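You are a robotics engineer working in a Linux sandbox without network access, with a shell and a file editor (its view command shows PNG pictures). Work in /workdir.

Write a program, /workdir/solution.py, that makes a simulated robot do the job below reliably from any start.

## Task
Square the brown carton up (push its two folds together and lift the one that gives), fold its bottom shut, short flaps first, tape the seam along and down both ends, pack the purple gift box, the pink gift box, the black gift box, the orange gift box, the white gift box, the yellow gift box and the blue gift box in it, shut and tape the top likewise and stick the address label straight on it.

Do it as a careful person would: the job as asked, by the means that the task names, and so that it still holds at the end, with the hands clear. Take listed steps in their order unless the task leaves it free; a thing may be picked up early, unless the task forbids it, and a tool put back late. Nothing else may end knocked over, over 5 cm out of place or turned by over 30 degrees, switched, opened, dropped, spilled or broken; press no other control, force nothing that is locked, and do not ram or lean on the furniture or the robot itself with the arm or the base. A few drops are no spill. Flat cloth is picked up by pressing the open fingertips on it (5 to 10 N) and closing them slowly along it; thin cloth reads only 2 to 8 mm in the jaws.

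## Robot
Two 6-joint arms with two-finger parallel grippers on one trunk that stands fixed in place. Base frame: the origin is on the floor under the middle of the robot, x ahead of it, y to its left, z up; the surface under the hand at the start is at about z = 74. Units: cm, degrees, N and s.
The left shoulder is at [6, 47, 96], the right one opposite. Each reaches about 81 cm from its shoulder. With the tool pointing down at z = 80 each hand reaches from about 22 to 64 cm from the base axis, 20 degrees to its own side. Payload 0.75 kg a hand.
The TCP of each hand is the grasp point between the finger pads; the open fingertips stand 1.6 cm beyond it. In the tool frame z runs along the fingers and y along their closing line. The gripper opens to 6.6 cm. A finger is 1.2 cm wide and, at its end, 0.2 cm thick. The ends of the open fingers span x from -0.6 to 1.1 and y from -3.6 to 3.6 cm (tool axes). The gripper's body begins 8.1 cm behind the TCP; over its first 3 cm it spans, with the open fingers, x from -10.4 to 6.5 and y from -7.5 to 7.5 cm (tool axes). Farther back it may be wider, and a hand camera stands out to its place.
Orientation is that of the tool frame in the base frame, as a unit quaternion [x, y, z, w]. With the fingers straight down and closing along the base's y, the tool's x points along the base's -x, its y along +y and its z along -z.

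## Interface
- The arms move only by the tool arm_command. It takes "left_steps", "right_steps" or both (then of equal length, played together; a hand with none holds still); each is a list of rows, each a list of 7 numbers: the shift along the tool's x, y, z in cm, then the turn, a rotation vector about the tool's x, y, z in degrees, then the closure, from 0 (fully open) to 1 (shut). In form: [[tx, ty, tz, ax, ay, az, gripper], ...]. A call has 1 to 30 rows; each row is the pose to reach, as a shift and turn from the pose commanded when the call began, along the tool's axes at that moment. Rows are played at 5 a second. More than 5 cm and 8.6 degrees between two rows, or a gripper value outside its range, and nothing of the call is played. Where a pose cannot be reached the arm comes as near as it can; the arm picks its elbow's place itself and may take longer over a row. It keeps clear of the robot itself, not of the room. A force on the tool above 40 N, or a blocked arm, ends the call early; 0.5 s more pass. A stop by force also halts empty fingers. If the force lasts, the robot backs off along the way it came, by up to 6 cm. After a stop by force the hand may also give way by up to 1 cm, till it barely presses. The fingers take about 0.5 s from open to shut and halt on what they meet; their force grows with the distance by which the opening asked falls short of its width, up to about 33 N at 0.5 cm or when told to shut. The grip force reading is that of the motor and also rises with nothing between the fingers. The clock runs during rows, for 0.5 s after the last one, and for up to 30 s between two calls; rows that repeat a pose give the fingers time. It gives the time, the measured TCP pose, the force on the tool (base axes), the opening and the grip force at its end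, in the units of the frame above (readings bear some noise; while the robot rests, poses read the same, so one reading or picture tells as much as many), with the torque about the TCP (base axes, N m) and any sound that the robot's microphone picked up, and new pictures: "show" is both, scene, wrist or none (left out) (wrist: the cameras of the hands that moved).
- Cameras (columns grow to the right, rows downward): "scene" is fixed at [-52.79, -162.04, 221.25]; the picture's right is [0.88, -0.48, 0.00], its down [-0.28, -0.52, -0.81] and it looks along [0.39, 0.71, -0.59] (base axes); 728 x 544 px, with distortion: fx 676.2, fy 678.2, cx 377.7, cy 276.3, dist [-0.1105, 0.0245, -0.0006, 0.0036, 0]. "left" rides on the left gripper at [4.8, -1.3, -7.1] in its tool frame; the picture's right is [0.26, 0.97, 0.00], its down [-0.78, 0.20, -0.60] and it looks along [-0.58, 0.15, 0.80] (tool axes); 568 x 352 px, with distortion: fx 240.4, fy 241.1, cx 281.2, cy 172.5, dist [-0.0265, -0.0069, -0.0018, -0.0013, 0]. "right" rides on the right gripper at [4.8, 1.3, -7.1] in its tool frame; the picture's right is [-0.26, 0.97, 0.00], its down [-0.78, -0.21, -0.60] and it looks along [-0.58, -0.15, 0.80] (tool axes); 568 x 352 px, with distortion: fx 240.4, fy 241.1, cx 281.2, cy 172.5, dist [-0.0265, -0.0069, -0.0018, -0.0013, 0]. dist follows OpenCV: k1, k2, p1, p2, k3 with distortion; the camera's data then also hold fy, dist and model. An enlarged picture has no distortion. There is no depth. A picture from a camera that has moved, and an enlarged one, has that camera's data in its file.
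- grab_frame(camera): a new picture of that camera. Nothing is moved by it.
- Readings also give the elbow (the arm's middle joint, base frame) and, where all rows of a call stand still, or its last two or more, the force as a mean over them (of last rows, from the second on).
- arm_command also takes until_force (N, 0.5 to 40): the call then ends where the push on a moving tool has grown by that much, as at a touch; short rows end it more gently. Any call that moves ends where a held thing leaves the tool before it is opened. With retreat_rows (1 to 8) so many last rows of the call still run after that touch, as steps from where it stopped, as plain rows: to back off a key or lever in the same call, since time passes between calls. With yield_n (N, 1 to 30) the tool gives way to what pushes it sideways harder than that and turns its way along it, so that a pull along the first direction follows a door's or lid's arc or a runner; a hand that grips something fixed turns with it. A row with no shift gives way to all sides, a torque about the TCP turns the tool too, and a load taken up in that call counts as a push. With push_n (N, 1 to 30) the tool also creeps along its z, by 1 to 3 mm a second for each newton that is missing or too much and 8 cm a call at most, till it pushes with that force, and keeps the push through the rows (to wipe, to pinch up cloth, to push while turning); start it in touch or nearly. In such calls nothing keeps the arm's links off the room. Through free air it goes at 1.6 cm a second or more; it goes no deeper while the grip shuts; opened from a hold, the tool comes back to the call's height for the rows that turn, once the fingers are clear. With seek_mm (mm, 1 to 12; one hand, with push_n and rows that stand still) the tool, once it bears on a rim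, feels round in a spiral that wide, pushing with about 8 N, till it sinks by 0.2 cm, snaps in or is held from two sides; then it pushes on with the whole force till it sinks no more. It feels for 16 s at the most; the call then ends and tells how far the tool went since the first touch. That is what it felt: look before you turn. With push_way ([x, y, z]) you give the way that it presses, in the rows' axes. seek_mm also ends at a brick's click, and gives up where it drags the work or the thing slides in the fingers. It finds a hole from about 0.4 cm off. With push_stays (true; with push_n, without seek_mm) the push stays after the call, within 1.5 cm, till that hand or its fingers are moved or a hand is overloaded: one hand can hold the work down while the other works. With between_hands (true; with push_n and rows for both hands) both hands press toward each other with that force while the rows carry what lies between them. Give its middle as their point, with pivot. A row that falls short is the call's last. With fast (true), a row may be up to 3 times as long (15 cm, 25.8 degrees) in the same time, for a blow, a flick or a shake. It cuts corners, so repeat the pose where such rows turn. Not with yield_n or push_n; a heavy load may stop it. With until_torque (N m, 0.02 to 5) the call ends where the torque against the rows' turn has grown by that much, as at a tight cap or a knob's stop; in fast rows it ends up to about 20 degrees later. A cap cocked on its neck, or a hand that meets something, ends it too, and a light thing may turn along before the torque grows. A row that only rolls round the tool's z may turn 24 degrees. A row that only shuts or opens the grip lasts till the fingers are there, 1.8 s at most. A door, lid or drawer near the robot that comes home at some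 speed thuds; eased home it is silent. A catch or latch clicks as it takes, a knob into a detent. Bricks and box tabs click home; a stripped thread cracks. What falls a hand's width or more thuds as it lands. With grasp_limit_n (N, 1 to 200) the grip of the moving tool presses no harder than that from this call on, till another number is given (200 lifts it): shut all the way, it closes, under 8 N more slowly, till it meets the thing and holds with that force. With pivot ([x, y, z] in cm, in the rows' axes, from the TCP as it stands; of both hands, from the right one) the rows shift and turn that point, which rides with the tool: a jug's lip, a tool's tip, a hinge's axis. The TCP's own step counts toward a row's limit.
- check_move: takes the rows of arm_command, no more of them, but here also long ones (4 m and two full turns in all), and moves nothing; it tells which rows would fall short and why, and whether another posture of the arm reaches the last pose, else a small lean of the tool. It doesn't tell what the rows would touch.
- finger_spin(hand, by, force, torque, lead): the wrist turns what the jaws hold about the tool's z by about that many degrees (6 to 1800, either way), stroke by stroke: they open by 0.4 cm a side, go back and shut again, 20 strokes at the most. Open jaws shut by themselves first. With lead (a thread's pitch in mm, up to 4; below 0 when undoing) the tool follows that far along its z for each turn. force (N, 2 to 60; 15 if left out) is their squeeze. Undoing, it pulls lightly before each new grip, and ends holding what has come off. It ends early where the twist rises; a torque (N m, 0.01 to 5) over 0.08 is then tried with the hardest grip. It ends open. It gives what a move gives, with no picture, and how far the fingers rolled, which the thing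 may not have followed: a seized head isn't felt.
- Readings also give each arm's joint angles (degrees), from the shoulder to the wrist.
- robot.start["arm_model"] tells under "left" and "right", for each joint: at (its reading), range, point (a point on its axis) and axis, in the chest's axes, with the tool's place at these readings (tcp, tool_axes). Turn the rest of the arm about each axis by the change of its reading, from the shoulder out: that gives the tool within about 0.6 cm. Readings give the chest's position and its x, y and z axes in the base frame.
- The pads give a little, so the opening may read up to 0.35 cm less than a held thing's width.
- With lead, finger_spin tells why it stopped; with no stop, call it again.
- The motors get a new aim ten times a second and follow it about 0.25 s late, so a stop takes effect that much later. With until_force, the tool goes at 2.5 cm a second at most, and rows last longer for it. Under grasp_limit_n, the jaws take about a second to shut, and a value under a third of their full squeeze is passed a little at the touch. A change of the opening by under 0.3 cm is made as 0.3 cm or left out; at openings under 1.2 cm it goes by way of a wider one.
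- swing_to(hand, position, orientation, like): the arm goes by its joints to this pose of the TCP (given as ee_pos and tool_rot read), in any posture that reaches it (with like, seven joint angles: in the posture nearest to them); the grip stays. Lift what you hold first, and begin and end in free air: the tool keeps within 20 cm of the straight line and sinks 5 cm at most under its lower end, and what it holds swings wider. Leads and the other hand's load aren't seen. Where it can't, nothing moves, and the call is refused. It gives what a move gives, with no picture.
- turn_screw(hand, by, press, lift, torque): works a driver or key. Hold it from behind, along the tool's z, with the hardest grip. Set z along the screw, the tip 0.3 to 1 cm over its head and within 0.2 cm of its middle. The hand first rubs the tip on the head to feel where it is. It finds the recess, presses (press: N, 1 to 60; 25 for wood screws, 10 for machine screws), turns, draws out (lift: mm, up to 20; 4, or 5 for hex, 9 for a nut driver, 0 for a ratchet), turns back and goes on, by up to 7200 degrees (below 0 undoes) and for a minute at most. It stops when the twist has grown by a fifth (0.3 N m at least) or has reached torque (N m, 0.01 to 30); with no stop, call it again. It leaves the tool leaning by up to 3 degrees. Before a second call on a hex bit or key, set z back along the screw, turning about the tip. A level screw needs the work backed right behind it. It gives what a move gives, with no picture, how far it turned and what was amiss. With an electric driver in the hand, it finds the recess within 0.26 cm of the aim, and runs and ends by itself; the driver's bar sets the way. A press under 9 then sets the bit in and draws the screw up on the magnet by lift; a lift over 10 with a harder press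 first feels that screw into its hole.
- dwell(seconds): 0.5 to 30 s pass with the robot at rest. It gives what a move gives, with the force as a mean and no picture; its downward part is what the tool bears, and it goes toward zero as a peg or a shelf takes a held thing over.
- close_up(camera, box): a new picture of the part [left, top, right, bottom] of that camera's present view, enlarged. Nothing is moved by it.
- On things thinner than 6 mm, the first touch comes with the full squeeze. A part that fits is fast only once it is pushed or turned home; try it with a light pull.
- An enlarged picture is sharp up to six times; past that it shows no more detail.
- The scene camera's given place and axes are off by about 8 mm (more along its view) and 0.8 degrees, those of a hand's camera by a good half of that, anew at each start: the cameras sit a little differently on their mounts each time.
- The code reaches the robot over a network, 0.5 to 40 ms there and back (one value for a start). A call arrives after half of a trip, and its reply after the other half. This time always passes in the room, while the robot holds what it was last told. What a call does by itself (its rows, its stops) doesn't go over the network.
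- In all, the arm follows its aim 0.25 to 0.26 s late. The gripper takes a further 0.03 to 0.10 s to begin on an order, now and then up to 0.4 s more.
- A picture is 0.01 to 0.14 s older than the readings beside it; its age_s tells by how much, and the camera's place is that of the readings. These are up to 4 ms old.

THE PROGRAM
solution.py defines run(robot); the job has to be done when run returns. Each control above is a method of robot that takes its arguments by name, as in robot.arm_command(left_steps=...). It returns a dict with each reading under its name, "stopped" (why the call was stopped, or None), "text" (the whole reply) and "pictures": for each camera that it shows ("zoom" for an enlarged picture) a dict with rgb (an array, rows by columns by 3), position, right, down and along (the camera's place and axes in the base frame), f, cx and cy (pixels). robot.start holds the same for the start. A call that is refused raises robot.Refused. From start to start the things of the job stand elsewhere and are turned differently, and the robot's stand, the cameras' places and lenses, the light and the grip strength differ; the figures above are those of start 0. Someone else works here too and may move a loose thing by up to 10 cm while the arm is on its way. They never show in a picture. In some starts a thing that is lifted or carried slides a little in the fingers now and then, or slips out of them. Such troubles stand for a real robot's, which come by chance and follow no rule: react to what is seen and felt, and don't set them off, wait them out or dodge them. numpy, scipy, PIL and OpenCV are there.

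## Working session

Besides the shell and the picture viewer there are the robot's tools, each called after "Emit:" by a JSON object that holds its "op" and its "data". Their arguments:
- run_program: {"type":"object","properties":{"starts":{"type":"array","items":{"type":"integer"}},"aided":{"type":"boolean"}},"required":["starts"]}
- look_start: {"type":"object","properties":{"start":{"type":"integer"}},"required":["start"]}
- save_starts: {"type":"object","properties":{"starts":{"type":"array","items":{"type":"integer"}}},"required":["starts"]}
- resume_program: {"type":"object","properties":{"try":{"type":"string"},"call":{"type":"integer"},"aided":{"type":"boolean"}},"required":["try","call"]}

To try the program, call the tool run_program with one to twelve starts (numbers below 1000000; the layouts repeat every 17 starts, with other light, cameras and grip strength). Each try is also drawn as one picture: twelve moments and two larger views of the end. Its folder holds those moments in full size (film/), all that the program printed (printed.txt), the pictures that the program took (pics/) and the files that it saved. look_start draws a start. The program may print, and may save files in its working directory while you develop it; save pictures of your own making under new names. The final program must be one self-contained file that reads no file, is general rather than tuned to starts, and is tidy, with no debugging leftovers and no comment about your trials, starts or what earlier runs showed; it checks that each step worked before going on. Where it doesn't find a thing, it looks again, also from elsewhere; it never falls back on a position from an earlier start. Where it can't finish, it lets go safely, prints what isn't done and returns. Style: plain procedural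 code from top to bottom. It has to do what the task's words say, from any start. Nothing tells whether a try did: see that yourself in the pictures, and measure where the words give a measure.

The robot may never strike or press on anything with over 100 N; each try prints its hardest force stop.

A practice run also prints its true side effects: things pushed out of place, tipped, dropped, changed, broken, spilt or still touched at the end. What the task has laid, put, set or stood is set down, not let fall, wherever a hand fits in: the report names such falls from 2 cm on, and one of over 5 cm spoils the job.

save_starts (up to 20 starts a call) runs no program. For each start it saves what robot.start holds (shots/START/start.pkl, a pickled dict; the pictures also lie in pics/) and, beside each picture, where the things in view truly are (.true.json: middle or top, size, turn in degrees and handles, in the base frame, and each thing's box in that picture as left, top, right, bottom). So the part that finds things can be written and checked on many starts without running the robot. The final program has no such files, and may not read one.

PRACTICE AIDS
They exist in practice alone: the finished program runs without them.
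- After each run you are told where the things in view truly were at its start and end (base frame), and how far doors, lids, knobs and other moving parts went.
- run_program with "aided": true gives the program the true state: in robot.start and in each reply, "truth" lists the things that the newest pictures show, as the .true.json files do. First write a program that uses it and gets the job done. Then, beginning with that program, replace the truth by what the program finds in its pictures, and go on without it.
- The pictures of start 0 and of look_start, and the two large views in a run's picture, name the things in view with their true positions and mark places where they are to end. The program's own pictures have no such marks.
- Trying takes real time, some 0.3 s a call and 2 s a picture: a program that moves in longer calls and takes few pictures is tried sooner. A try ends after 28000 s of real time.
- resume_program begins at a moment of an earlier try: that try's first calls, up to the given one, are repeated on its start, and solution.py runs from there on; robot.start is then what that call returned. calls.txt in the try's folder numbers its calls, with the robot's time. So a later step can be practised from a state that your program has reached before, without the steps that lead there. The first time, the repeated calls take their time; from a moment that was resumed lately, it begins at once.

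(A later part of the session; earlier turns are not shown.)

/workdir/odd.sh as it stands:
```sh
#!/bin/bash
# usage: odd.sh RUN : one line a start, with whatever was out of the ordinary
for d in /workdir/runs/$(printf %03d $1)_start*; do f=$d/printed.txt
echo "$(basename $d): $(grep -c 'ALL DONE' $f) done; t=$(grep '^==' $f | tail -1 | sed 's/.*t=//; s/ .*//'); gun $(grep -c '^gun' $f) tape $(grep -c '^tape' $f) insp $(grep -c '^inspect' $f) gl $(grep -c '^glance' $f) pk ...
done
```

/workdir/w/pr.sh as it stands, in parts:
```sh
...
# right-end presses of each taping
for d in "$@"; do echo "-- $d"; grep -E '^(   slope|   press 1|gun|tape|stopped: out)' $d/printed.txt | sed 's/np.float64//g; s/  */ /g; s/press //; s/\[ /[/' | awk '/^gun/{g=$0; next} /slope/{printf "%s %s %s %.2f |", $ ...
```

Emit:
{"op": "run_program", "data": {"starts": [330,331,332,333,334,335,336,337,338,339]}}

```text
start 330: the program ran to its end; ended at 955 s after 614 calls; force stops 0; side effects: none; picture: runs/141_start330/film.png
truly, at the start (base frame, cm): purple gift box middle [26.1, 29.6, 75.9], turned -142.0 degrees; brown carton inside top [30.6, 5.5, 82.8], turned -91.0 degrees; pink gift box middle [28.9, 42.7, 75.9], turned 164.0 degrees; black gift box middle [42.0, 24.6, 75.9], turned 43.0 degrees; orange gift box middle [38.4, 36.3, 75.9], turned 101.0 degrees; white gift box middle [46.3, -51.6, 75.9], turned 138.0 degrees; yellow gift box middle [57.4, -51.6, 75.9], turned 12.0 degrees; blue gift box middle [37.9, -51.8, 75.9], turned 97.0 degrees; address label middle [57.4, 27.1, 81.5], turned -67.0 degrees; brown carton left wall middle [35.2, 9.0, 74.9], turned to 2.0 degrees (shut 90.0, open 0.0); brown carton left top flap middle [44.2, 8.8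, 74.9], turned to 0.0 degrees (shut 90.0, open 0.0); brown carton front top flap middle [44.5, 5.2, 74.2], turned to 0.0 degrees (shut 90.0, open 0.0); brown carton left bottom flap middle [26.2, 9.1, 74.9], turned to 0.0 degrees (shut 90.0, open 0.0); brown carton front bottom flap middle [25.7, 5.6, 74.2], turned to 0.0 degrees (shut 90.0, open 0.0); brown carton back wall middle [34.8, -11.5, 75.2], turned to 178.0 degrees (shut 90.0, open 0.0); label feeder middle [59.8, 28.1, 77.7], turned -67.0 degrees
truly, at the end (base frame, cm): brown carton middle [44.8, 4.0, 79.2], turned -51.0 degrees; address label middle [41.5, 0.6, 84.5], turned -141.0 degrees; brown carton left top flap middle [33.5, 4.5, 83.9], turned to 90.0 degrees (shut 90.0, open 0.0); brown carton front top flap middle [41.5, 1.3, 84.3], turned to 90.2 degrees (shut 90.0, open 0.0); label feeder middle [59.8, 28.1, 77.7], turned -67.0 degrees; brown carton back top flap middle [35.1, -4.7, 84.3], turned to 90.2 degrees (shut 90.0, open 0.0); brown carton right top flap middle [43.2, -8.0, 83.0], turned to 102.5 degrees (shut 90.0, open 0.0); brown carton back wall middle [31.8, -7.5, 79.2], turned to 92.2 degrees (shut 90.0, open 0.0); brown carton back bottom flap middle [35.1, -4.7, 74.2], turned to 90.0 degrees (shut 90.0, open 0.0); red tape gun middle [46.7, -32.5, 76.9], turned 30.0 degrees; brown carton right wall middle [46.0, -11.2, 79.2], turned to 87.8 degrees (shut 90.0, open 0.0)
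truly, parts that move: brown carton left wall turns from 90 (shut) to 0 (open) degrees: 2 at the start, 2 to 135 on the way, 87.8 at the end; brown carton left top flap turns from 90 (shut) to 0 (open) degrees: 0 at the start, 0 to 100 on the way, 90 at the end; brown carton front top flap turns from 90 (shut) to 0 (open) degrees: 0 at the start, -78.7 to 90.3 on the way, 90.2 at the end; brown carton left bottom flap turns from 90 (shut) to 0 (open) degrees: 0 at the start, 0 to 162.3 on the way, 89.7 at the end; brown carton front bottom flap turns from 90 (shut) to 0 (open) degrees: 0 at the start, -1.5 to 90.6 on the way, 90 at the end; brown carton back wall turns from 90 (shut) to 0 (open) degrees: 178 at the start, 45 to 178 on the way, 92.2 at the end; brown carton right wall turns from 90 (shut) to 0 (open) degrees: 2 at the start, 2 to 135 on the way, 87.8 at the end; brown carton back bottom flap turns from 90 (shut) to 0 (open) degrees: 0 at the start, -4.6 to 90.6 on the way, 90 at the end

start 331: the program ran to its end; ended at 985 s after 634 calls; force stops 0; side effects: none; picture: runs/141_start331/film.png
truly, at the start (base frame, cm): brown carton middle [39.2, 2.4, 74.2], turned -80.0 degrees; purple gift box middle [31.1, 24.6, 75.9], turned 59.0 degrees; brown carton inside top [34.8, 1.6, 82.8], turned -80.0 degrees; pink gift box middle [30.6, 40.3, 75.9], turned 74.0 degrees; black gift box middle [39.9, 22.8, 75.9], turned 163.0 degrees; orange gift box middle [41.1, 42.5, 75.9], turned 170.0 degrees; white gift box middle [44.6, -48.5, 75.9], turned -71.0 degrees; yellow gift box middle [40.5, -56.2, 75.9], turned 9.0 degrees; blue gift box middle [73.1, -49.1, 75.9], turned -163.0 degrees; address label middle [65.3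, 25.1, 81.5], turned -71.0 degrees; brown carton back bottom flap middle [32.8, -15.9, 75.2], turned to 0.0 degrees (shut 90.0, open 0.0); brown carton back wall middle [42.1, -14.4, 75.2], turned to 178.0 degrees (shut 90.0, open 0.0); brown carton front bottom flap middle [30.0, 0.8, 74.2], turned to 0.0 degrees (shut 90.0, open 0.0); brown carton left bottom flap middle [29.8, 4.3, 74.9], turned to 0.0 degrees (shut 90.0, open 0.0); brown carton left wall middle [38.7, 5.8, 74.9], turned to 2.0 degrees (shut 90.0, open 0.0); brown carton back top flap middle [51.3, -12.8, 75.2], turned to 0.0 degrees (shut 90.0, open 0.0)
truly, at the end (base frame, cm): brown carton middle [44.6, 4.4, 79.2], turned -48.0 degrees; address label middle [41.0, 0.7, 84.5], turned -138.0 degrees; brown carton left top flap middle [33.3, 4.3, 83.9], turned to 89.9 degrees (shut 90.0, open 0.0); brown carton left wall middle [30.2, 7.4, 79.2], turned to 87.8 degrees (shut 90.0, open 0.0); brown carton front top flap middle [41.4, 1.5, 84.3], turned to 90.0 degrees (shut 90.0, open 0.0); red tape gun middle [47.2, -33.7, 76.9], turned 9.0 degrees; brown carton back wall middle [32.2, -7.7, 79.2], turned to 92.2 degrees (shut 90.0, open 0.0); brown carton back top flap middle [35.4, -4.8, 84.3], turned to 90.2 degrees (shut 90.0, open 0.0); brown carton right top flap middle [43.7, -7.6, 82.9], turned to 103.0 degrees (shut 90.0, open 0.0); brown carton right wall middle [46.6, -10.7, 79.2], turned to 87.8 degrees (shut 90.0, open 0.0); label feeder middle [67.8, 25.9, 77.7], turned -71.0 degrees; red spring middle [36.7, -67.0, 75.0], turned -90.0 degrees
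truly, parts that move: brown carton back bottom flap turns from 90 (shut) to 0 (open) degrees: 0 at the start, -4.8 to 90.6 on the way, 90 at the end; brown carton back wall turns from 90 (shut) to 0 (open) degrees: 178 at the start, 45 to 178 on the way, 92.2 at the end; brown carton front bottom flap turns from 90 (shut) to 0 (open) degrees: 0 at the start, -1.5 to 90.6 on the way, 90 at the end; brown carton left bottom flap turns from 90 (shut) to 0 (open) degrees: 0 at the start, 0 to 162.4 on the way, 89.7 at the end; brown carton left wall turns from 90 (shut) to 0 (open) degrees: 2 at the start, 2 to 135 on the way, 87.8 at the end; brown carton back top flap turns from 90 (shut) to 0 (open) degrees: 0 at the start, -82.9 to 90.6 on the way, 90.2 at the end; brown carton left top flap turns from 90 (shut) to 0 (open) degrees: 0 at the start, 0 to 100.1 on the way, 89.9 at the end; brown carton front top flap turns from 90 (shut) to 0 (open) degrees: 0 at the start, -78.6 to 90.3 on the way, 90 at the end

start 332: the program ran to its end; ended at 988 s after 644 calls; force stops 0; side effects: none; picture: runs/141_start332/film.png
truly, at the start (base frame, cm): purple gift box middle [29.1, 25.8, 75.9], turned -6.0 degrees; brown carton inside top [27.5, 1.9, 82.8], turned -70.0 degrees; pink gift box middle [25.9, 41.0, 75.9], turned -132.0 degrees; black gift box middle [37.9, 23.2, 75.9], turned -122.0 degrees; orange gift box middle [35.4, 36.3, 75.9], turned 116.0 degrees; white gift box middle [36.6, -48.9, 75.9], turned -130.0 degrees; yellow gift box middle [48.9, -55.7, 75.9], turned 14.0 degrees; blue gift box middle [27.3, -50.7, 75.9], turned 168.0 degrees; address label middle [49.3, 25.2, 81.5], turned -53.0 degrees; brown carton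 left wall middle [30.5, 6.7, 74.9], turned to 2.0 degrees (shut 90.0, open 0.0); brown carton left top flap middle [38.9, 9.8, 74.9], turned to 0.0 degrees (shut 90.0, open 0.0); brown carton front top flap middle [40.5, 6.6, 74.2], turned to 0.0 degrees (shut 90.0, open 0.0); brown carton left bottom flap middle [22.0, 3.6, 74.9], turned to 0.0 degrees (shut 90.0, open 0.0); brown carton back bottom flap middle [28.7, -15.8, 75.2], turned to 0.0 degrees (shut 90.0, open 0.0); brown carton front bottom flap middle [22.9, 0.2, 74.2], turned to 0.0 degrees (shut 90.0, open 0.0); brown carton back wall middle [37.5, -12.6, 75.2], turned to 178.0 degrees (shut 90.0, open 0.0)
truly, at the end (base frame, cm): brown carton middle [44.5, 3.5, 79.2], turned -51.0 degrees; address label middle [41.2, 0.0, 84.5], turned -139.0 degrees; label feeder middle [51.3, 26.8, 77.7], turned -53.0 degrees; brown carton left top flap middle [33.1, 3.9, 83.9], turned to 89.9 degrees (shut 90.0, open 0.0); red tape gun middle [42.9, -34.7, 76.9], turned 10.0 degrees; brown carton front top flap middle [41.2, 0.8, 84.3], turned to 90.0 degrees (shut 90.0, open 0.0); brown carton back wall middle [31.5, -8.0, 79.2], turned to 92.3 degrees (shut 90.0, open 0.0); brown carton back top flap middle [34.8, -5.3, 84.3], turned to 90.1 degrees (shut 90.0, open 0.0); brown carton right top flap middle [42.9, -8.5, 83.1], turned to 101.4 degrees (shut 90.0, open 0.0); brown carton right wall middle [45.7, -11.7, 79.2], turned to 87.7 degrees (shut 90.0, open 0.0); brown carton back bottom flap middle [34.8, -5.3, 74.2], turned to 90.0 degrees (shut 90.0, open 0.0); red spring middle [31.7, -67.0, 75.0], turned -90.0 degrees; tall bronze bearing middle [41.2, -67.0, 75.3], turned -90.0 degrees
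truly, parts that move: brown carton left wall turns from 90 (shut) to 0 (open) degrees: 2 at the start, 2 to 135 on the way, 87.7 at the end; brown carton left top flap turns from 90 (shut) to 0 (open) degrees: 0 at the start, 0 to 100.2 on the way, 89.9 at the end; brown carton front top flap turns from 90 (shut) to 0 (open) degrees: 0 at the start, -79.8 to 90.3 on the way, 90 at the end; brown carton left bottom flap turns from 90 (shut) to 0 (open) degrees: 0 at the start, 0 to 162.1 on the way, 89.7 at the end; brown carton back bottom flap turns from 90 (shut) to 0 (open) degrees: 0 at the start, -6 to 90.6 on the way, 90 at the end; brown carton front bottom flap turns from 90 (shut) to 0 (open) degrees: 0 at the start, -1.4 to 90.6 on the way, 90 at the end; brown carton back wall turns from 90 (shut) to 0 (open) degrees: 178 at the start, 45 to 178 on the way, 92.3 at the end; brown carton right bottom flap turns from 90 (shut) to 0 (open) degrees: -0 at the start, -0 to 162.8 on the way, 89.7 at the end

start 333: the program ran to its end; ended at 1072 s after 700 calls; force stops 0; side effects: none; picture: runs/141_start333/film.png
truly, at the start (base frame, cm): brown carton middle [37.5, 1.4, 74.2], turned -74.0 degrees; purple gift box middle [40.8, 28.7, 75.9], turned 134.0 degrees; brown carton inside top [33.2, 0.2, 82.8], turned -74.0 degrees; pink gift box middle [32.0, 34.3, 75.9], turned -99.0 degrees; black gift box middle [33.2, 18.8, 75.9], turned -52.0 degrees; orange gift box middle [61.1, 5.8, 75.9], turned 130.0 degrees; white gift box middle [69.2, -52.4, 75.9], turned -145.0 degrees; yellow gift box middle [52.1, -52.7, 75.9], turned -158.0 degrees; blue gift box middle [73.2, -38.5, 75.9], turned 94.0 degrees; address label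 middle [59.4, 27.7, 81.5], turned -77.0 degrees; brown carton back bottom flap middle [33.2, -17.5, 75.2], turned to 0.0 degrees (shut 90.0, open 0.0); brown carton left wall middle [36.5, 4.8, 74.9], turned to 2.0 degrees (shut 90.0, open 0.0); brown carton back wall middle [42.2, -14.9, 75.2], turned to 178.0 degrees (shut 90.0, open 0.0); brown carton right bottom flap middle [34.6, -20.8, 74.5], turned to -0.0 degrees (shut 90.0, open 0.0); brown carton left bottom flap middle [27.9, 2.3, 74.9], turned to 0.0 degrees (shut 90.0, open 0.0); brown carton left top flap middle [45.1, 7.3, 74.9], turned to 0.0 degrees (shut 90.0, open 0.0)
truly, at the end (base frame, cm): brown carton middle [43.7, 2.2, 79.2], turned -51.0 degrees; address label middle [40.2, -1.2, 84.5], turned -141.0 degrees; brown carton front top flap middle [40.4, -0.5, 84.3], turned to 90.2 degrees (shut 90.0, open 0.0); red tape gun middle [44.8, -33.9, 76.9], turned -4.0 degrees; brown carton back top flap middle [34.0, -6.5, 84.3], turned to 90.2 degrees (shut 90.0, open 0.0); brown carton back wall middle [30.7, -9.3, 79.2], turned to 92.3 degrees (shut 90.0, open 0.0); brown carton right top flap middle [42.1, -9.8, 82.9], turned to 103.2 degrees (shut 90.0, open 0.0); label feeder middle [61.9, 28.3, 77.7], turned -77.0 degrees; brown carton right wall middle [44.9, -13.0, 79.2], turned to 87.7 degrees (shut 90.0, open 0.0); brown carton back bottom flap middle [34.0, -6.5, 74.2], turned to 90.0 degrees (shut 90.0, open 0.0); red spring middle [36.7, -67.0, 75.0], turned -90.0 degrees
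truly, parts that move: brown carton back bottom flap turns from 90 (shut) to 0 (open) degrees: 0 at the start, -3.6 to 90.6 on the way, 90 at the end; brown carton left wall turns from 90 (shut) to 0 (open) degrees: 2 at the start, 2 to 135 on the way, 87.7 at the end; brown carton back wall turns from 90 (shut) to 0 (open) degrees: 178 at the start, 45 to 178 on the way, 92.3 at the end; brown carton right bottom flap turns from 90 (shut) to 0 (open) degrees: -0 at the start, -0 to 162.8 on the way, 89.7 at the end; brown carton left bottom flap turns from 90 (shut) to 0 (open) degrees: 0 at the start, 0 to 162.2 on the way, 89.7 at the end; brown carton left top flap turns from 90 (shut) to 0 (open) degrees: 0 at the start, 0 to 100.1 on the way, 90 at the end; brown carton front bottom flap turns from 90 (shut) to 0 (open) degrees: 0 at the start, -1.5 to 90.6 on the way, 90 at the end; brown carton back top flap turns from 90 (shut) to 0 (open) degrees: 0 at the start, -79 to 90.6 on the way, 90.2 at the end

start 334: the program ran to its end; ended at 853 s after 523 calls; force stops 0; side effects: none; picture: runs/141_start334/film.png
truly, at the start (base frame, cm): purple gift box middle [38.9, 48.1, 75.9], turned -180.0 degrees; brown carton inside top [30.8, 10.0, 82.8], turned -68.0 degrees; pink gift box middle [26.5, 36.0, 75.9], turned -167.0 degrees; black gift box middle [54.3, 16.5, 75.9], turned 94.0 degrees; orange gift box middle [37.5, 36.9, 75.9], turned -27.0 degrees; white gift box middle [36.2, -45.2, 75.9], turned -84.0 degrees; yellow gift box middle [72.6, -36.1, 75.9], turned 73.0 degrees; blue gift box middle [65.0, -26.1, 75.9], turned -179.0 degrees; address label middle [50.6, 34.7, 81.5], turned -83.0 degrees; brown carton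 back bottom flap middle [32.5, -7.6, 75.2], turned to 0.0 degrees (shut 90.0, open 0.0); brown carton back wall middle [41.2, -4.2, 75.2], turned to 178.0 degrees (shut 90.0, open 0.0); brown carton back top flap middle [50.0, -0.8, 75.2], turned to 0.0 degrees (shut 90.0, open 0.0); brown carton left wall middle [33.7, 14.9, 74.9], turned to 2.0 degrees (shut 90.0, open 0.0); brown carton left top flap middle [42.1, 18.2, 74.9], turned to 0.0 degrees (shut 90.0, open 0.0); brown carton front bottom flap middle [26.3, 8.2, 74.2], turned to 0.0 degrees (shut 90.0, open 0.0); red tape gun middle [39.1, -31.7, 76.9], turned 8.0 degrees
truly, at the end (base frame, cm): brown carton middle [40.2, 7.7, 79.2], turned -41.0 degrees; purple gift box middle [33.8, 7.2, 76.6], turned 140.0 degrees; pink gift box middle [28.4, 1.9, 76.6], turned 145.0 degrees; black gift box middle [38.6, 1.7, 76.5], turned -41.0 degrees; orange gift box middle [33.8, -2.7, 76.4], turned -41.0 degrees; white gift box middle [32.5, 7.9, 80.4], turned -128.0 degrees; yellow gift box middle [28.2, 2.3, 80.4], turned -130.0 degrees; blue gift box middle [35.1, 1.2, 80.4], turned 49.0 degrees; address label middle [50.6, 34.7, 81.5], turned -83.0 degrees; brown carton back top flap middle [27.2, -8.1, 87.4], turned to -45.0 degrees (shut 90.0, open 0.0); red tape gun middle [40.7, -31.5, 76.9], turned 8.0 degrees; brown carton left top flap middle [28.4, 6.6, 86.1], turned to 59.7 degrees (shut 90.0, open 0.0); brown carton front top flap middle [42.1, 9.9, 87.5], turned to -42.9 degrees (shut 90.0, open 0.0); brown carton left wall middle [25.5, 9.0, 79.2], turned to 87.8 degrees (shut 90.0, open 0.0); brown carton back wall middle [29.2, -5.8, 79.2], turned to 92.2 degrees (shut 90.0, open 0.0); red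 spring middle [31.7, -57.0, 75.0], turned -90.0 degrees
truly, parts that move: brown carton back bottom flap turns from 90 (shut) to 0 (open) degrees: 0 at the start, -6 to 90.6 on the way, 90 at the end; brown carton back wall turns from 90 (shut) to 0 (open) degrees: 178 at the start, 45 to 178 on the way, 92.2 at the end; brown carton back top flap turns from 90 (shut) to 0 (open) degrees: 0 at the start, -80.5 to 0.6 on the way, -45 at the end; brown carton left wall turns from 90 (shut) to 0 (open) degrees: 2 at the start, 2 to 135 on the way, 87.8 at the end; brown carton left top flap turns from 90 (shut) to 0 (open) degrees: 0 at the start, 0 to 100.1 on the way, 59.7 at the end; brown carton front bottom flap turns from 90 (shut) to 0 (open) degrees: 0 at the start, -0.1 to 90.6 on the way, 90 at the end; brown carton left bottom flap turns from 90 (shut) to 0 (open) degrees: 0 at the start, 0 to 162.2 on the way, 89.7 at the end; brown carton front top flap turns from 90 (shut) to 0 (open) degrees: 0 at the start, -77.5 to 0.9 on the way, -42.9 at the end

start 335: the program ran to its end; ended at 981 s after 635 calls; force stops 0; side effects: none; picture: runs/141_start335/film.png
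truly, at the start (base frame, cm): purple gift box middle [25.7, 24.2, 75.9], turned -144.0 degrees; brown carton inside top [30.2, 7.5, 82.8], turned -90.0 degrees; pink gift box middle [43.5, 41.7, 75.9], turned -77.0 degrees; black gift box middle [54.0, 21.2, 75.9], turned 89.0 degrees; orange gift box middle [27.3, 44.6, 75.9], turned -160.0 degrees; white gift box middle [28.1, -44.1, 75.9], turned -8.0 degrees; yellow gift box middle [57.5, -46.8, 75.9], turned -39.0 degrees; blue gift box middle [34.7, -53.6, 75.9], turned -169.0 degrees; address label middle [46.2, 31.0, 81.5], turned -90.0 degrees; brown carton left wall middle [34.7, 11.0, 74.9], turned to 2.0 degrees (shut 90.0, open 0.0); brown carton left top flap middle [43.7, 11.0, 74.9], turned to 0.0 degrees (shut 90.0, open 0.0); label feeder middle [48.8, 31.0, 77.7], turned -90.0 degrees; brown carton left bottom flap middle [25.7, 11.0, 74.9], turned to 0.0 degrees (shut 90.0, open 0.0); brown carton front top flap middle [44.1, 7.5, 74.2], turned to 0.0 degrees (shut 90.0, open 0.0); brown carton back wall middle [34.7, -9.5, 75.2], turned to 178.0 degrees (shut 90.0, open 0.0); brown carton front bottom flap middle [25.3, 7.5, 74.2], turned to 0.0 degrees (shut 90.0, open 0.0)
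truly, at the end (base frame, cm): brown carton middle [45.3, 4.0, 79.2], turned -49.0 degrees; address label middle [41.6, 0.7, 84.5], turned -140.0 degrees; label feeder middle [48.8, 31.0, 77.7], turned -90.0 degrees; red tape gun middle [36.9, -32.3, 76.9], turned 2.0 degrees; brown carton left top flap middle [33.9, 4.1, 83.9], turned to 89.9 degrees (shut 90.0, open 0.0); brown carton left wall middle [30.9, 7.3, 79.2], turned to 87.8 degrees (shut 90.0, open 0.0); brown carton front top flap middle [42.1, 1.2, 84.3], turned to 90.0 degrees (shut 90.0, open 0.0); brown carton back wall middle [32.7, -7.9, 79.3], turned to 92.2 degrees (shut 90.0, open 0.0); brown carton back top flap middle [35.9, -5.0, 84.3], turned to 90.2 degrees (shut 90.0, open 0.0); brown carton right top flap middle [44.1, -8.0, 83.0], turned to 101.7 degrees (shut 90.0, open 0.0); brown carton right wall middle [47.0, -11.1, 79.2], turned to 87.8 degrees (shut 90.0, open 0.0); red spring middle [26.7, -62.0, 75.0], turned -90.0 degrees; tall bronze bearing middle [36.2, -62.0, 75.3], turned -90.0 degrees; brown carton back bottom flap middle [35.9, -5.0, 74.2], turned to 90.0 degrees (shut 90.0, open 0.0); low brass bearing middle [36.2, -68.0, 74.8], turned -87.0 degrees; dark bearing cap middle [47.7, -62.5, 74.9], turned -87.0 degrees
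truly, parts that move: brown carton left wall turns from 90 (shut) to 0 (open) degrees: 2 at the start, 2 to 135 on the way, 87.8 at the end; brown carton left top flap turns from 90 (shut) to 0 (open) degrees: 0 at the start, 0 to 100.2 on the way, 89.9 at the end; brown carton left bottom flap turns from 90 (shut) to 0 (open) degrees: 0 at the start, 0 to 162.6 on the way, 89.7 at the end; brown carton front top flap turns from 90 (shut) to 0 (open) degrees: 0 at the start, -79.5 to 90.3 on the way, 90 at the end; brown carton back wall turns from 90 (shut) to 0 (open) degrees: 178 at the start, 45 to 178 on the way, 92.2 at the end; brown carton front bottom flap turns from 90 (shut) to 0 (open) degrees: 0 at the start, -2.4 to 90.6 on the way, 90 at the end; brown carton right wall turns from 90 (shut) to 0 (open) degrees: 2 at the start, 2 to 135 on the way, 87.8 at the end; brown carton back bottom flap turns from 90 (shut) to 0 (open) degrees: 0 at the start, -4.4 to 90.6 on the way, 90 at the end

start 336: the program ran to its end; ended at 985 s after 653 calls; force stops 0; side effects: none; picture: runs/141_start336/film.png
truly, at the start (base frame, cm): brown carton middle [35.3, 12.4, 74.2], turned -95.0 degrees; purple gift box middle [32.6, 39.9, 75.9], turned -39.0 degrees; brown carton inside top [30.8, 12.8, 82.8], turned -95.0 degrees; pink gift box middle [49.6, 48.6, 75.9], turned 112.0 degrees; black gift box middle [41.4, 31.1, 75.9], turned -146.0 degrees; orange gift box middle [26.4, 31.1, 75.9], turned -63.0 degrees; white gift box middle [37.0, -37.5, 75.9], turned 162.0 degrees; yellow gift box middle [53.9, -1.4, 75.9], turned -42.0 degrees; blue gift box middle [61.2, -40.1, 75.9], turned -97.0 degrees; address label middle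 [54.3, 33.0, 81.5], turned -81.0 degrees; brown carton back bottom flap middle [24.6, -3.7, 75.2], turned to 0.0 degrees (shut 90.0, open 0.0); brown carton back wall middle [33.9, -4.5, 75.2], turned to 178.0 degrees (shut 90.0, open 0.0); brown carton left wall middle [35.6, 15.9, 74.9], turned to 2.0 degrees (shut 90.0, open 0.0); brown carton right bottom flap middle [24.7, -7.3, 74.5], turned to -0.0 degrees (shut 90.0, open 0.0); brown carton right wall middle [33.6, -8.0, 74.5], turned to 2.0 degrees (shut 90.0, open 0.0); brown carton left top flap middle [44.5, 15.2, 74.9], turned to 0.0 degrees (shut 90.0, open 0.0)
truly, at the end (base frame, cm): brown carton middle [44.7, 3.8, 79.2], turned -49.0 degrees; address label middle [41.1, 0.3, 84.5], turned -139.0 degrees; brown carton left top flap middle [33.3, 3.9, 83.9], turned to 89.9 degrees (shut 90.0, open 0.0); brown carton left wall middle [30.3, 7.0, 79.2], turned to 87.8 degrees (shut 90.0, open 0.0); brown carton front top flap middle [41.4, 1.0, 84.3], turned to 90.2 degrees (shut 90.0, open 0.0); red tape gun middle [40.9, -24.2, 76.9], turned -6.0 degrees; label feeder middle [56.8, 33.5, 77.7], turned -81.0 degrees; brown carton back wall middle [32.1, -8.1, 79.2], turned to 92.2 degrees (shut 90.0, open 0.0); brown carton back top flap middle [35.3, -5.2, 84.3], turned to 90.2 degrees (shut 90.0, open 0.0); red spring middle [31.7, -57.0, 75.0], turned -90.0 degrees; brown carton right top flap middle [43.5, -8.2, 83.1], turned to 101.6 degrees (shut 90.0, open 0.0); brown carton right wall middle [46.4, -11.3, 79.2], turned to 87.8 degrees (shut 90.0, open 0.0); tall bronze bearing middle [41.2, -57.0, 75.3], turned -90.0 degrees; red spring middle [31.7, -62.2, 75.0], turned -20.0 degrees;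 brown carton back bottom flap middle [35.3, -5.2, 74.2], turned to 90.0 degrees (shut 90.0, open 0.0); low brass bearing middle [41.2, -63.0, 74.8], turned -87.0 degrees
truly, parts that move: brown carton back bottom flap turns from 90 (shut) to 0 (open) degrees: 0 at the start, -3.9 to 90.5 on the way, 90 at the end; brown carton back wall turns from 90 (shut) to 0 (open) degrees: 178 at the start, 45 to 178 on the way, 92.2 at the end; brown carton left wall turns from 90 (shut) to 0 (open) degrees: 2 at the start, 2 to 135 on the way, 87.8 at the end; brown carton right bottom flap turns from 90 (shut) to 0 (open) degrees: -0 at the start, -0 to 163.6 on the way, 89.7 at the end; brown carton right wall turns from 90 (shut) to 0 (open) degrees: 2 at the start, 2 to 135 on the way, 87.8 at the end; brown carton left top flap turns from 90 (shut) to 0 (open) degrees: 0 at the start, 0 to 100.1 on the way, 89.9 at the end; brown carton left bottom flap turns from 90 (shut) to 0 (open) degrees: 0 at the start, 0 to 162.5 on the way, 89.7 at the end; brown carton front top flap turns from 90 (shut) to 0 (open) degrees: 0 at the start, -79.5 to 90.3 on the way, 90.2 at the end

start 337: the program ran to its end; ended at 1167 s after 786 calls; force stops 0; side effects: none; picture: runs/141_start337/film.png
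truly, at the start (base frame, cm): brown carton middle [45.9, 2.7, 74.2], turned -89.0 degrees; purple gift box middle [57.9, 40.5, 75.9], turned -136.0 degrees; brown carton inside top [41.4, 2.6, 82.8], turned -89.0 degrees; pink gift box middle [43.4, 30.6, 75.9], turned -79.0 degrees; black gift box middle [35.3, 38.9, 75.9], turned 1.0 degrees; orange gift box middle [43.5, 44.0, 75.9], turned 94.0 degrees; white gift box middle [33.0, -46.1, 75.9], turned 173.0 degrees; yellow gift box middle [46.2, -47.7, 75.9], turned 86.0 degrees; blue gift box middle [57.9, -45.5, 75.9], turned 121.0 degrees; address label middle [62.5, 25.3, 81.5], turned -79.0 degrees; brown carton back bottom flap middle [36.8, -14.4, 75.2], turned to 0.0 degrees (shut 90.0, open 0.0); brown carton right bottom flap middle [37.2, -18.0, 74.5], turned to -0.0 degrees (shut 90.0, open 0.0); brown carton front bottom flap middle [36.5, 2.5, 74.2], turned to 0.0 degrees (shut 90.0, open 0.0); brown carton back wall middle [46.2, -14.3, 75.2], turned to 178.0 degrees (shut 90.0, open 0.0); brown carton left bottom flap middle [36.9, 6.1, 74.9], turned to 0.0 degrees (shut 90.0, open 0.0); brown carton right wall middle [46.2, -17.8, 74.5], turned to 2.0 degrees (shut 90.0, open 0.0)
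truly, at the end (base frame, cm): brown carton middle [44.4, -1.1, 79.2], turned -62.0 degrees; address label middle [62.5, 25.3, 81.5], turned -79.0 degrees; tall bronze bearing middle [46.2, -62.0, 75.3], turned -90.0 degrees; red spring middle [36.7, -62.0, 75.0], turned -90.0 degrees; red spring middle [36.7, -67.2, 75.0], turned -20.0 degrees; low brass bearing middle [46.2, -68.0, 74.8], turned -87.0 degrees; dark bearing cap middle [57.7, -62.5, 74.9], turned -87.0 degrees; red tape gun middle [47.4, -33.2, 76.9], turned -3.0 degrees; red spring middle [36.7, -72.4, 75.0], turned 50.0 degrees; dark bearing cap middle [46.2, -74.0, 74.9], turned -84.0 degrees; tall bronze bearing middle [57.7, -68.5, 75.3], turned -93.0 degrees; brown carton left wall middle [31.1, 5.3, 79.2], turned to 87.8 degrees (shut 90.0, open 0.0); red spring middle [36.7, -77.6, 75.0], turned 120.0 degrees; brown carton left top flap middle [33.3, 1.6, 83.9], turned to 89.8 degrees (shut 90.0, open 0.0); low brass bearing middle [57.7, -74.5, 74.8], turned -90.0 degrees; brown carton left bottom flap middle [33.3, 1.6, 74.5], turned to 89.7 degrees (shut 90.0, open 0.0)
truly, parts that move: brown carton back bottom flap turns from 90 (shut) to 0 (open) degrees: 0 at the start, -4.4 to 90.6 on the way, 90 at the end; brown carton right bottom flap turns from 90 (shut) to 0 (open) degrees: -0 at the start, -0 to 163.2 on the way, 89.7 at the end; brown carton front bottom flap turns from 90 (shut) to 0 (open) degrees: 0 at the start, -1.5 to 90.6 on the way, 90 at the end; brown carton back wall turns from 90 (shut) to 0 (open) degrees: 178 at the start, 45 to 178 on the way, 92.2 at the end; brown carton left bottom flap turns from 90 (shut) to 0 (open) degrees: 0 at the start, 0 to 162.5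 on the way, 89.7 at the end; brown carton right wall turns from 90 (shut) to 0 (open) degrees: 2 at the start, 2 to 135 on the way, 87.8 at the end; brown carton left wall turns from 90 (shut) to 0 (open) degrees: 2 at the start, 2 to 135 on the way, 87.8 at the end; brown carton left top flap turns from 90 (shut) to 0 (open) degrees: 0 at the start, 0 to 100.1 on the way, 89.8 at the end

start 338: the program ran to its end; ended at 1099 s after 713 calls; force stops 0; side effects: none; picture: runs/141_start338/film.png
truly, at the start (base frame, cm): purple gift box middle [44.2, 43.7, 75.9], turned 147.0 degrees; brown carton inside top [36.7, 9.8, 82.8], turned -62.0 degrees; pink gift box middle [31.4, 39.9, 75.9], turned -76.0 degrees; black gift box middle [35.4, 30.9, 75.9], turned 38.0 degrees; orange gift box middle [43.5, 31.7, 75.9], turned -176.0 degrees; white gift box middle [56.0, -49.5, 75.9], turned 161.0 degrees; yellow gift box middle [36.6, -50.0, 75.9], turned 69.0 degrees; blue gift box middle [75.6, -32.7, 75.9], turned -15.0 degrees; address label middle [61.0, 25.4, 81.5], turned -52.0 degrees; brown carton back bottom flap middle [40.2, -7.6, 75.2], turned to 0.0 degrees (shut 90.0, open 0.0); brown carton right bottom flap middle [42.2, -10.5, 74.5], turned to -0.0 degrees (shut 90.0, open 0.0); brown carton back wall middle [48.5, -3.3, 75.2], turned to 178.0 degrees (shut 90.0, open 0.0); brown carton right wall middle [50.1, -6.4, 74.5], turned to 2.0 degrees (shut 90.0, open 0.0); brown carton front bottom flap middle [32.3, 7.5, 74.2], turned to 0.0 degrees (shut 90.0, open 0.0); brown carton left bottom flap middle [31.1, 10.8, 74.9], turned to 0.0 degrees (shut 90.0, open 0.0); brown carton left wall middle [39.0, 14.9,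 74.9], turned to 2.0 degrees (shut 90.0, open 0.0)
truly, at the end (base frame, cm): brown carton middle [41.8, 2.7, 79.2], turned -50.0 degrees; address label middle [38.5, -0.6, 84.5], turned -140.0 degrees; brown carton left top flap middle [30.4, 3.1, 83.9], turned to 89.8 degrees (shut 90.0, open 0.0); brown carton left wall middle [27.5, 6.3, 79.2], turned to 87.7 degrees (shut 90.0, open 0.0); brown carton front top flap middle [38.5, 0.0, 84.3], turned to 90.1 degrees (shut 90.0, open 0.0); label feeder middle [63.1, 27.0, 77.7], turned -52.0 degrees; brown carton back top flap middle [32.2, -6.1, 84.3], turned to 90.1 degrees (shut 90.0, open 0.0); brown carton right top flap middle [40.3, -9.3, 83.0], turned to 102.2 degrees (shut 90.0, open 0.0); brown carton back wall middle [28.9, -8.9, 79.2], turned to 92.3 degrees (shut 90.0, open 0.0); red tape gun middle [46.1, -31.1, 76.9], turned -22.0 degrees; brown carton back bottom flap middle [32.2, -6.1, 74.2], turned to 90.0 degrees (shut 90.0, open 0.0); brown carton right wall middle [43.1, -12.4, 79.2], turned to 87.7 degrees (shut 90.0, open 0.0)
truly, parts that move: brown carton back bottom flap turns from 90 (shut) to 0 (open) degrees: 0 at the start, -3.4 to 90.6 on the way, 90 at the end; brown carton right bottom flap turns from 90 (shut) to 0 (open) degrees: -0 at the start, -0 to 162.7 on the way, 89.7 at the end; brown carton back wall turns from 90 (shut) to 0 (open) degrees: 178 at the start, 45 to 178 on the way, 92.3 at the end; brown carton right wall turns from 90 (shut) to 0 (open) degrees: 2 at the start, 2 to 135 on the way, 87.7 at the end; brown carton front bottom flap turns from 90 (shut) to 0 (open) degrees: 0 at the start, -1.5 to 90.6 on the way, 90 at the end; brown carton left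 bottom flap turns from 90 (shut) to 0 (open) degrees: 0 at the start, 0 to 162.2 on the way, 89.7 at the end; brown carton left wall turns from 90 (shut) to 0 (open) degrees: 2 at the start, 2 to 135 on the way, 87.7 at the end; brown carton left top flap turns from 90 (shut) to 0 (open) degrees: 0 at the start, 0 to 100.2 on the way, 89.8 at the end

start 339: the program ran to its end; ended at 968 s after 624 calls; force stops 0; side effects: none; picture: runs/141_start339/film.png
truly, at the start (base frame, cm): brown carton middle [41.7, 14.0, 74.2], turned -99.0 degrees; purple gift box middle [33.8, 35.4, 75.9], turned 133.0 degrees; brown carton inside top [37.3, 14.7, 82.8], turned -99.0 degrees; pink gift box middle [23.8, 7.2, 75.9], turned -96.0 degrees; black gift box middle [44.5, 51.4, 75.9], turned -22.0 degrees; orange gift box middle [29.4, 48.3, 75.9], turned -25.0 degrees; white gift box middle [72.1, -32.1, 75.9], turned 28.0 degrees; yellow gift box middle [51.0, -40.5, 75.9], turned 69.0 degrees; blue gift box middle [61.6, -37.9, 75.9], turned 155.0 degrees; address label middle [62.4, 30.8, 81.5], turned -97.0 degrees; brown carton left bottom flap middle [33.4, 18.9, 74.9], turned to 0.0 degrees (shut 90.0, open 0.0); brown carton back wall middle [39.0, -2.8, 75.2], turned to 178.0 degrees (shut 90.0, open 0.0); brown carton left wall middle [42.3, 17.5, 74.9], turned to 2.0 degrees (shut 90.0, open 0.0); brown carton back bottom flap middle [29.7, -1.2, 75.2], turned to 0.0 degrees (shut 90.0, open 0.0); brown carton right bottom flap middle [29.5, -4.8, 74.5], turned to -0.0 degrees (shut 90.0, open 0.0); brown carton front bottom flap middle [32.5, 15.5, 74.2], turned to 0.0 degrees (shut 90.0, open 0.0)
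truly, at the end (base frame, cm): brown carton middle [44.4, 5.3, 79.2], turned -48.0 degrees; address label middle [41.2, 1.8, 84.5], turned -137.0 degrees; brown carton left top flap middle [33.0, 5.1, 83.9], turned to 89.9 degrees (shut 90.0, open 0.0); brown carton left wall middle [30.0, 8.2, 79.2], turned to 87.7 degrees (shut 90.0, open 0.0); brown carton front top flap middle [41.2, 2.4, 84.3], turned to 90.2 degrees (shut 90.0, open 0.0); red tape gun middle [39.2, -24.3, 76.9], turned 0.0 degrees; brown carton back top flap middle [35.2, -4.0, 84.3], turned to 90.2 degrees (shut 90.0, open 0.0); brown carton back wall middle [32.0, -6.9, 79.2], turned to 92.3 degrees (shut 90.0, open 0.0); red spring middle [31.7, -57.0, 75.0], turned -90.0 degrees; brown carton right top flap middle [43.5, -6.8, 83.0], turned to 102.2 degrees (shut 90.0, open 0.0); brown carton right wall middle [46.4, -9.8, 79.2], turned to 87.7 degrees (shut 90.0, open 0.0); label feeder middle [65.0, 30.5, 77.7], turned -97.0 degrees; tall bronze bearing middle [41.2, -57.0, 75.3], turned -90.0 degrees; red spring middle [31.7, -62.2, 75.0], turned -20.0 degrees; low brass bearing middle [41.2, -63.0, 74.8], turned -87.0 degrees; dark bearing cap middle [52.7, -57.5, 74.9], turned -87.0 degrees
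truly, parts that move: brown carton left bottom flap turns from 90 (shut) to 0 (open) degrees: 0 at the start, 0 to 161.9 on the way, 89.7 at the end; brown carton back wall turns from 90 (shut) to 0 (open) degrees: 178 at the start, 45 to 178 on the way, 92.3 at the end; brown carton left wall turns from 90 (shut) to 0 (open) degrees: 2 at the start, 2 to 135 on the way, 87.7 at the end; brown carton back bottom flap turns from 90 (shut) to 0 (open) degrees: 0 at the start, -4.6 to 90.6 on the way, 90 at the end; brown carton right bottom flap turns from 90 (shut) to 0 (open) degrees: -0 at the start, -0 to 163.1 on the way, 89.7 at the end; brown carton front bottom flap turns from 90 (shut) to 0 (open) degrees: 0 at the start, -1.4 to 90.6 on the way, 90 at the end; brown carton back top flap turns from 90 (shut) to 0 (open) degrees: 0 at the start, -79.8 to 90.6 on the way, 90.2 at the end; brown carton left top flap turns from 90 (shut) to 0 (open) degrees: 0 at the start, 0 to 100.1 on the way, 89.9 at the end
```

```bash
cd /workdir; ./odd.sh 141; for s in 334 337; do echo "--- $s"; grep -v '^ *$' runs/141_start$s/printed.txt | sed 's/  */ /g' | tail -50 | cut -c1-260; done
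```

```text
141_start330: 1 done; t=946; gun 10 tape 2 insp 10 gl 16 pk 7 | lies [ 0.2 -0.1 0.4 4.8] 0.56  
141_start331: 1 done; t=976; gun 10 tape 2 insp 10 gl 16 pk 7 | lies [0.4 0.3 0.1 5.1] 0.48  
141_start332: 1 done; t=979; gun 10 tape 2 insp 10 gl 16 pk 7 | lies [-0.3 -0.2 1.8 -3.3] 0.39  
141_start333: 1 done; t=1062; gun 13 tape 2 insp 11 gl 16 pk 7 | lies [ 0.3 -0.2 0.4 5. ] 0.49  
141_start334: 0 done; t=684; gun 5 tape 1 insp 11 gl 14 pk 7 |  TROUBLE 515 the top flaps would not go down ['whole', 'fold_top_flaps'];
141_start335: 1 done; t=971; gun 10 tape 2 insp 10 gl 16 pk 7 | lies [0.7 0.1 0.2 4. ] 0.54  
141_start336: 1 done; t=976; gun 10 tape 2 insp 10 gl 16 pk 7 | lies [0.5 0.1 0.2 5.2] 0.51   in row 5 (right hand): the held thing left the tool;
141_start337: 0 done; t=759; gun 22 tape 5 insp 12 gl 16 pk 7 |   in row 15 (right hand): the held thing left the tool;TROUBLE 774 the tape would not stick all along ['whole', 'tape_shut'];stopped: out of reach;
141_start338: 1 done; t=1089; gun 10 tape 2 insp 10 gl 16 pk 7 | lies [-0.1 -0.5 0.1 2.6] 0.48  
141_start339: 1 done; t=959; gun 10 tape 2 insp 11 gl 16 pk 7 | lies [ 0.4 -0.2 0.2 5. ] 0.51  
--- 334
 press -9.6 -4.9 [-2.3 -0.2 -0.2] 2.23
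 press -9.6 -3.0 [-2.1 -0.2 -0.3] 2.24
 press -9.2 -3.0 [-2.4 -0.1 -0.3] 2.25
 press -9.2 -1.2 [-2.3 -0.1 -0.2] 2.25
gun [146. 0.8 1.2 0. 0.9] 0.8 0.35
glance [ 36.7 -2.3 -49.6 2.6 90. 91. 106.8 107.6] 0.68
glance [ 36.7 -2.4 -49.5 3.2 91.9 90.9 107. 103.6] 0.7
glance [ 36.6 -2.3 -49.4 1.4 86.4 91.6 107.3 105.6] 0.65
 slope (-6, -6) 0.9722736643256307
gun [144.8 1.4 1.8 -0.7 0.3] 0.2 0.64
 press 13.0 -0.7 [0.8 0.4 0.3] 2.17
 press 12.3 -0.7 [1.5 0.7 0.4] 2.17
 press 12.3 -0.7 [1.4 0.7 0.5] 2.17
 press 12.0 -0.7 [1.8 0.9 0.6] 2.17
 press 12.0 -2.9 [1.7 0.9 0.9] 2.17
 press 12.0 -4.6 [1.7 0.9 1. ] 2.17
 press 12.0 -5.9 [1.7 0.8 0.9] 2.17
gun [146.4 1.2 1.3 -0.3 0.3] 0.2 0.68
inspect [ 36.7 -2.5 -47.2 2.3 93.2 89.8 107. 106.5] [np.float64(0.67)]
tape {'left': True, 'right': True, 'top': True}
== 5 tape_shut t=389 CHECKPOINT 240
inspect [ 41.1 -3.3 -89.9 -1.2 -0.9 2. 5.3 0.5] [np.float64(0.64), np.float64(0.18)]
== 6 tip_over t=413 CHECKPOINT 254
inspect [ 36.9 -3.2 -49.4 -2. 0.4 1.2 0.7 -0.6] [np.float64(0.56), np.float64(0.2)]
== 7 stand_up t=437 CHECKPOINT 269
inspect [ 36.5 -3.5 -49. -2.2 -43.6 -41.9 0.7 -1.8] [np.float64(0.59)]
glance [ 37.2 -2.7 -48. -2.4 -44.7 -44.7 -1.7 -0.6] 0.66
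packed purple [-0.3 -0.8 -0.2 -0.2] 0.85
glance [ 36.7 -2.8 -47.7 -2. -45.2 -43.9 -0.4 -1.6] 0.61
packed pink [ 0. -0.2 0. 0.5] 0.74
glance [ 36.2 -2.3 -47.3 -2.2 -45.2 -43.1 0.7 -0.6] 0.77
packed black [ 0.4 -0.5 0.2 1.4] 0.56
glance [ 36.2 -2.3 -47.4 -2.3 -45.2 -43.8 0.8 -0.6] 0.77
packed orange [-0.5 0.3 -0.3 2. ] 0.77
glance [ 36.3 -2.4 -47.3 -1.3 -45.1 -43.9 1.5 -0.3] 0.74
packed white [-0.2 0.2 -0.1 0.9] 1.0
glance [ 36.7 -2.5 -48.1 -2.2 -46.6 -39. -1.2 0.4] 0.62
packed yellow [-0. 0.2 -0.1 0.2] 0.93
glance [ 36.1 -2.3 -47.5 -2.4 -45.1 -43.6 0.7 -1.5] 0.67
packed blue [ 0.1 0.7 -0.1 -0. ] 0.72
inspect [ 36.2 -2.3 -47.6 -2.5 -44.4 -40.5 0.6 -1.7] [np.float64(0.66)]
== 8 pack_all t=684 CHECKPOINT 445
glance [ 36.1 -2.1 -47.8 -2.6 -44.8 -40.8 100.3 74. ] 0.61
inspect [ 35.8 -1.3 -45.9 -2.8 -44.7 -41.9 58.8 104.6] [np.float64(0.69)]
glance [ 35.8 -1.3 -45.8 -3. -45.1 -40.9 100.6 74.6] 0.64
inspect [ 35.3 -0.4 -44.2 -2.6 -44.5 -41.7 58.8 103.3] [np.float64(0.71)]
glance [ 35.5 -0.4 -43.7 -3.1 -44.2 -40.9 100.5 76.4] 0.64
inspect [ 34.8 0.6 -42.2 -2.7 -44.6 -42.3 59.3 104.1] [np.float64(0.71)]
TROUBLE 515 the top flaps would not go down ['whole', 'fold_top_flaps']
CHECKPOINT 515
--- 337
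 press 12.4 -5.9 [1.7 1. 0.4] 2.18
gun [138.9 0.9 1.2 0. -0.3] 0.6 0.49
inspect [ 35.9 -4.3 -56.6 -1.9 86.6 78.7 98. 103.2] [np.float64(0.54)]
tape {'left': True, 'right': False, 'top': True}
gun [143.6 0.6 1.5 -0.2 0.5] 0.2 0.73
 slope (-2, 4) 0.9652420496607164
gun [144. 0.6 1.2 0.6 0.4] 0.2 0.65
 press 13.0 -1.0 [1. 0.5 0.3] 2.17
 press 12.3 -1.0 [1.6 0.9 0.5] 2.17
 press 11.8 -1.0 [2. 1.1 0.6] 2.17
 press 11.8 -1.0 [2.1 1.2 0.8] 2.17
 press 11.8 -2.9 [2. 1.2 0.7] 2.17
 press 11.8 -4.6 [2. 1.2 0.7] 2.17
 press 11.8 -5.9 [1.9 1.3 0.5] 2.18
gun [145.2 0.5 1.3 -0.2 -1.8] 0.7 0.58
inspect [ 35.8 -4.3 -59.5 -1.6 87.5 79.2 98. 103.6] [np.float64(0.58)]
tape {'left': True, 'right': False, 'top': True}
stopped: stopped in row 15 (right hand): the held thing left the tool; the commanded pose is now the measured one
fallen [ 35.6 -23.4 9.8 -4.7 177.9 -0.2] 0.66/0.15 0.66/0.15 0.66/0.14 0.44/0.12
gun [86.9 0.2 1.4 0.6 0.4] 0.2 0.9
gun [86.9 0.2 1.4 0.5 0.3] 0.2 0.93
gun [140.4 0.8 1.5 -0.1 0.6] 0.2 0.64
 slope (-2, 4) 0.9652241926003873
gun [144.7 1. 1.1 0.8 -1.4] 0.2 0.54
 press 13.0 0.2 [0.4 0.5 0.8] 2.18
 press 12.3 0.2 [0.2 0.4 1.3] 2.17
 press 11.6 0.2 [0.2 0.3 1.4] 2.17
 press 10.9 0.2 [0.1 0.3 1.3] 2.17
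 press 10.2 0.2 [0. 0.2 1.3] 2.17
 press 13.0 -0.4 [0.4 0.4 1.2] 2.17
 press 12.3 -0.4 [0.3 0.5 1.8] 2.17
 press 11.6 -0.4 [0.2 0.4 1.5] 2.17
 press 10.9 -0.4 [0.4 0.4 1.6] 2.17
 press 10.2 -0.4 [0.3 0.3 1.6] 2.17
 press 13.0 -1.0 [1.5 0.8 1.1] 2.17
 press 12.3 -1.0 [2.2 1.3 1.6] 2.17
 press 12.3 -1.0 [0.4 0.4 1.7] 2.17
 press 11.6 -1.0 [0.3 0.5 1.9] 2.17
 press 10.9 -1.0 [0.5 0.4 1.8] 2.17
 press 10.2 -1.0 [0.4 0.2 1.8] 2.17
 press 10.2 -2.9 [0.1 0.4 2.5] 2.24
 press 10.2 -4.6 [0. 0.4 2.6] 2.29
 press 10.2 -5.9 [0.1 0.4 2.9] 2.31
gun [145.7 1.1 1.3 -0.4 -1.1] 0.6 0.43
gun [145.5 1. 1.3 -0.2 -0.5] 0.6 0.54
inspect [ 36.7 -5.3 -62.1 -2.3 86.8 78.8 98. 103.4] [np.float64(0.58)]
tape {'left': True, 'right': False, 'top': True}
TROUBLE 774 the tape would not stick all along ['whole', 'tape_shut']
CHECKPOINT 774
stopped: out of reach
```

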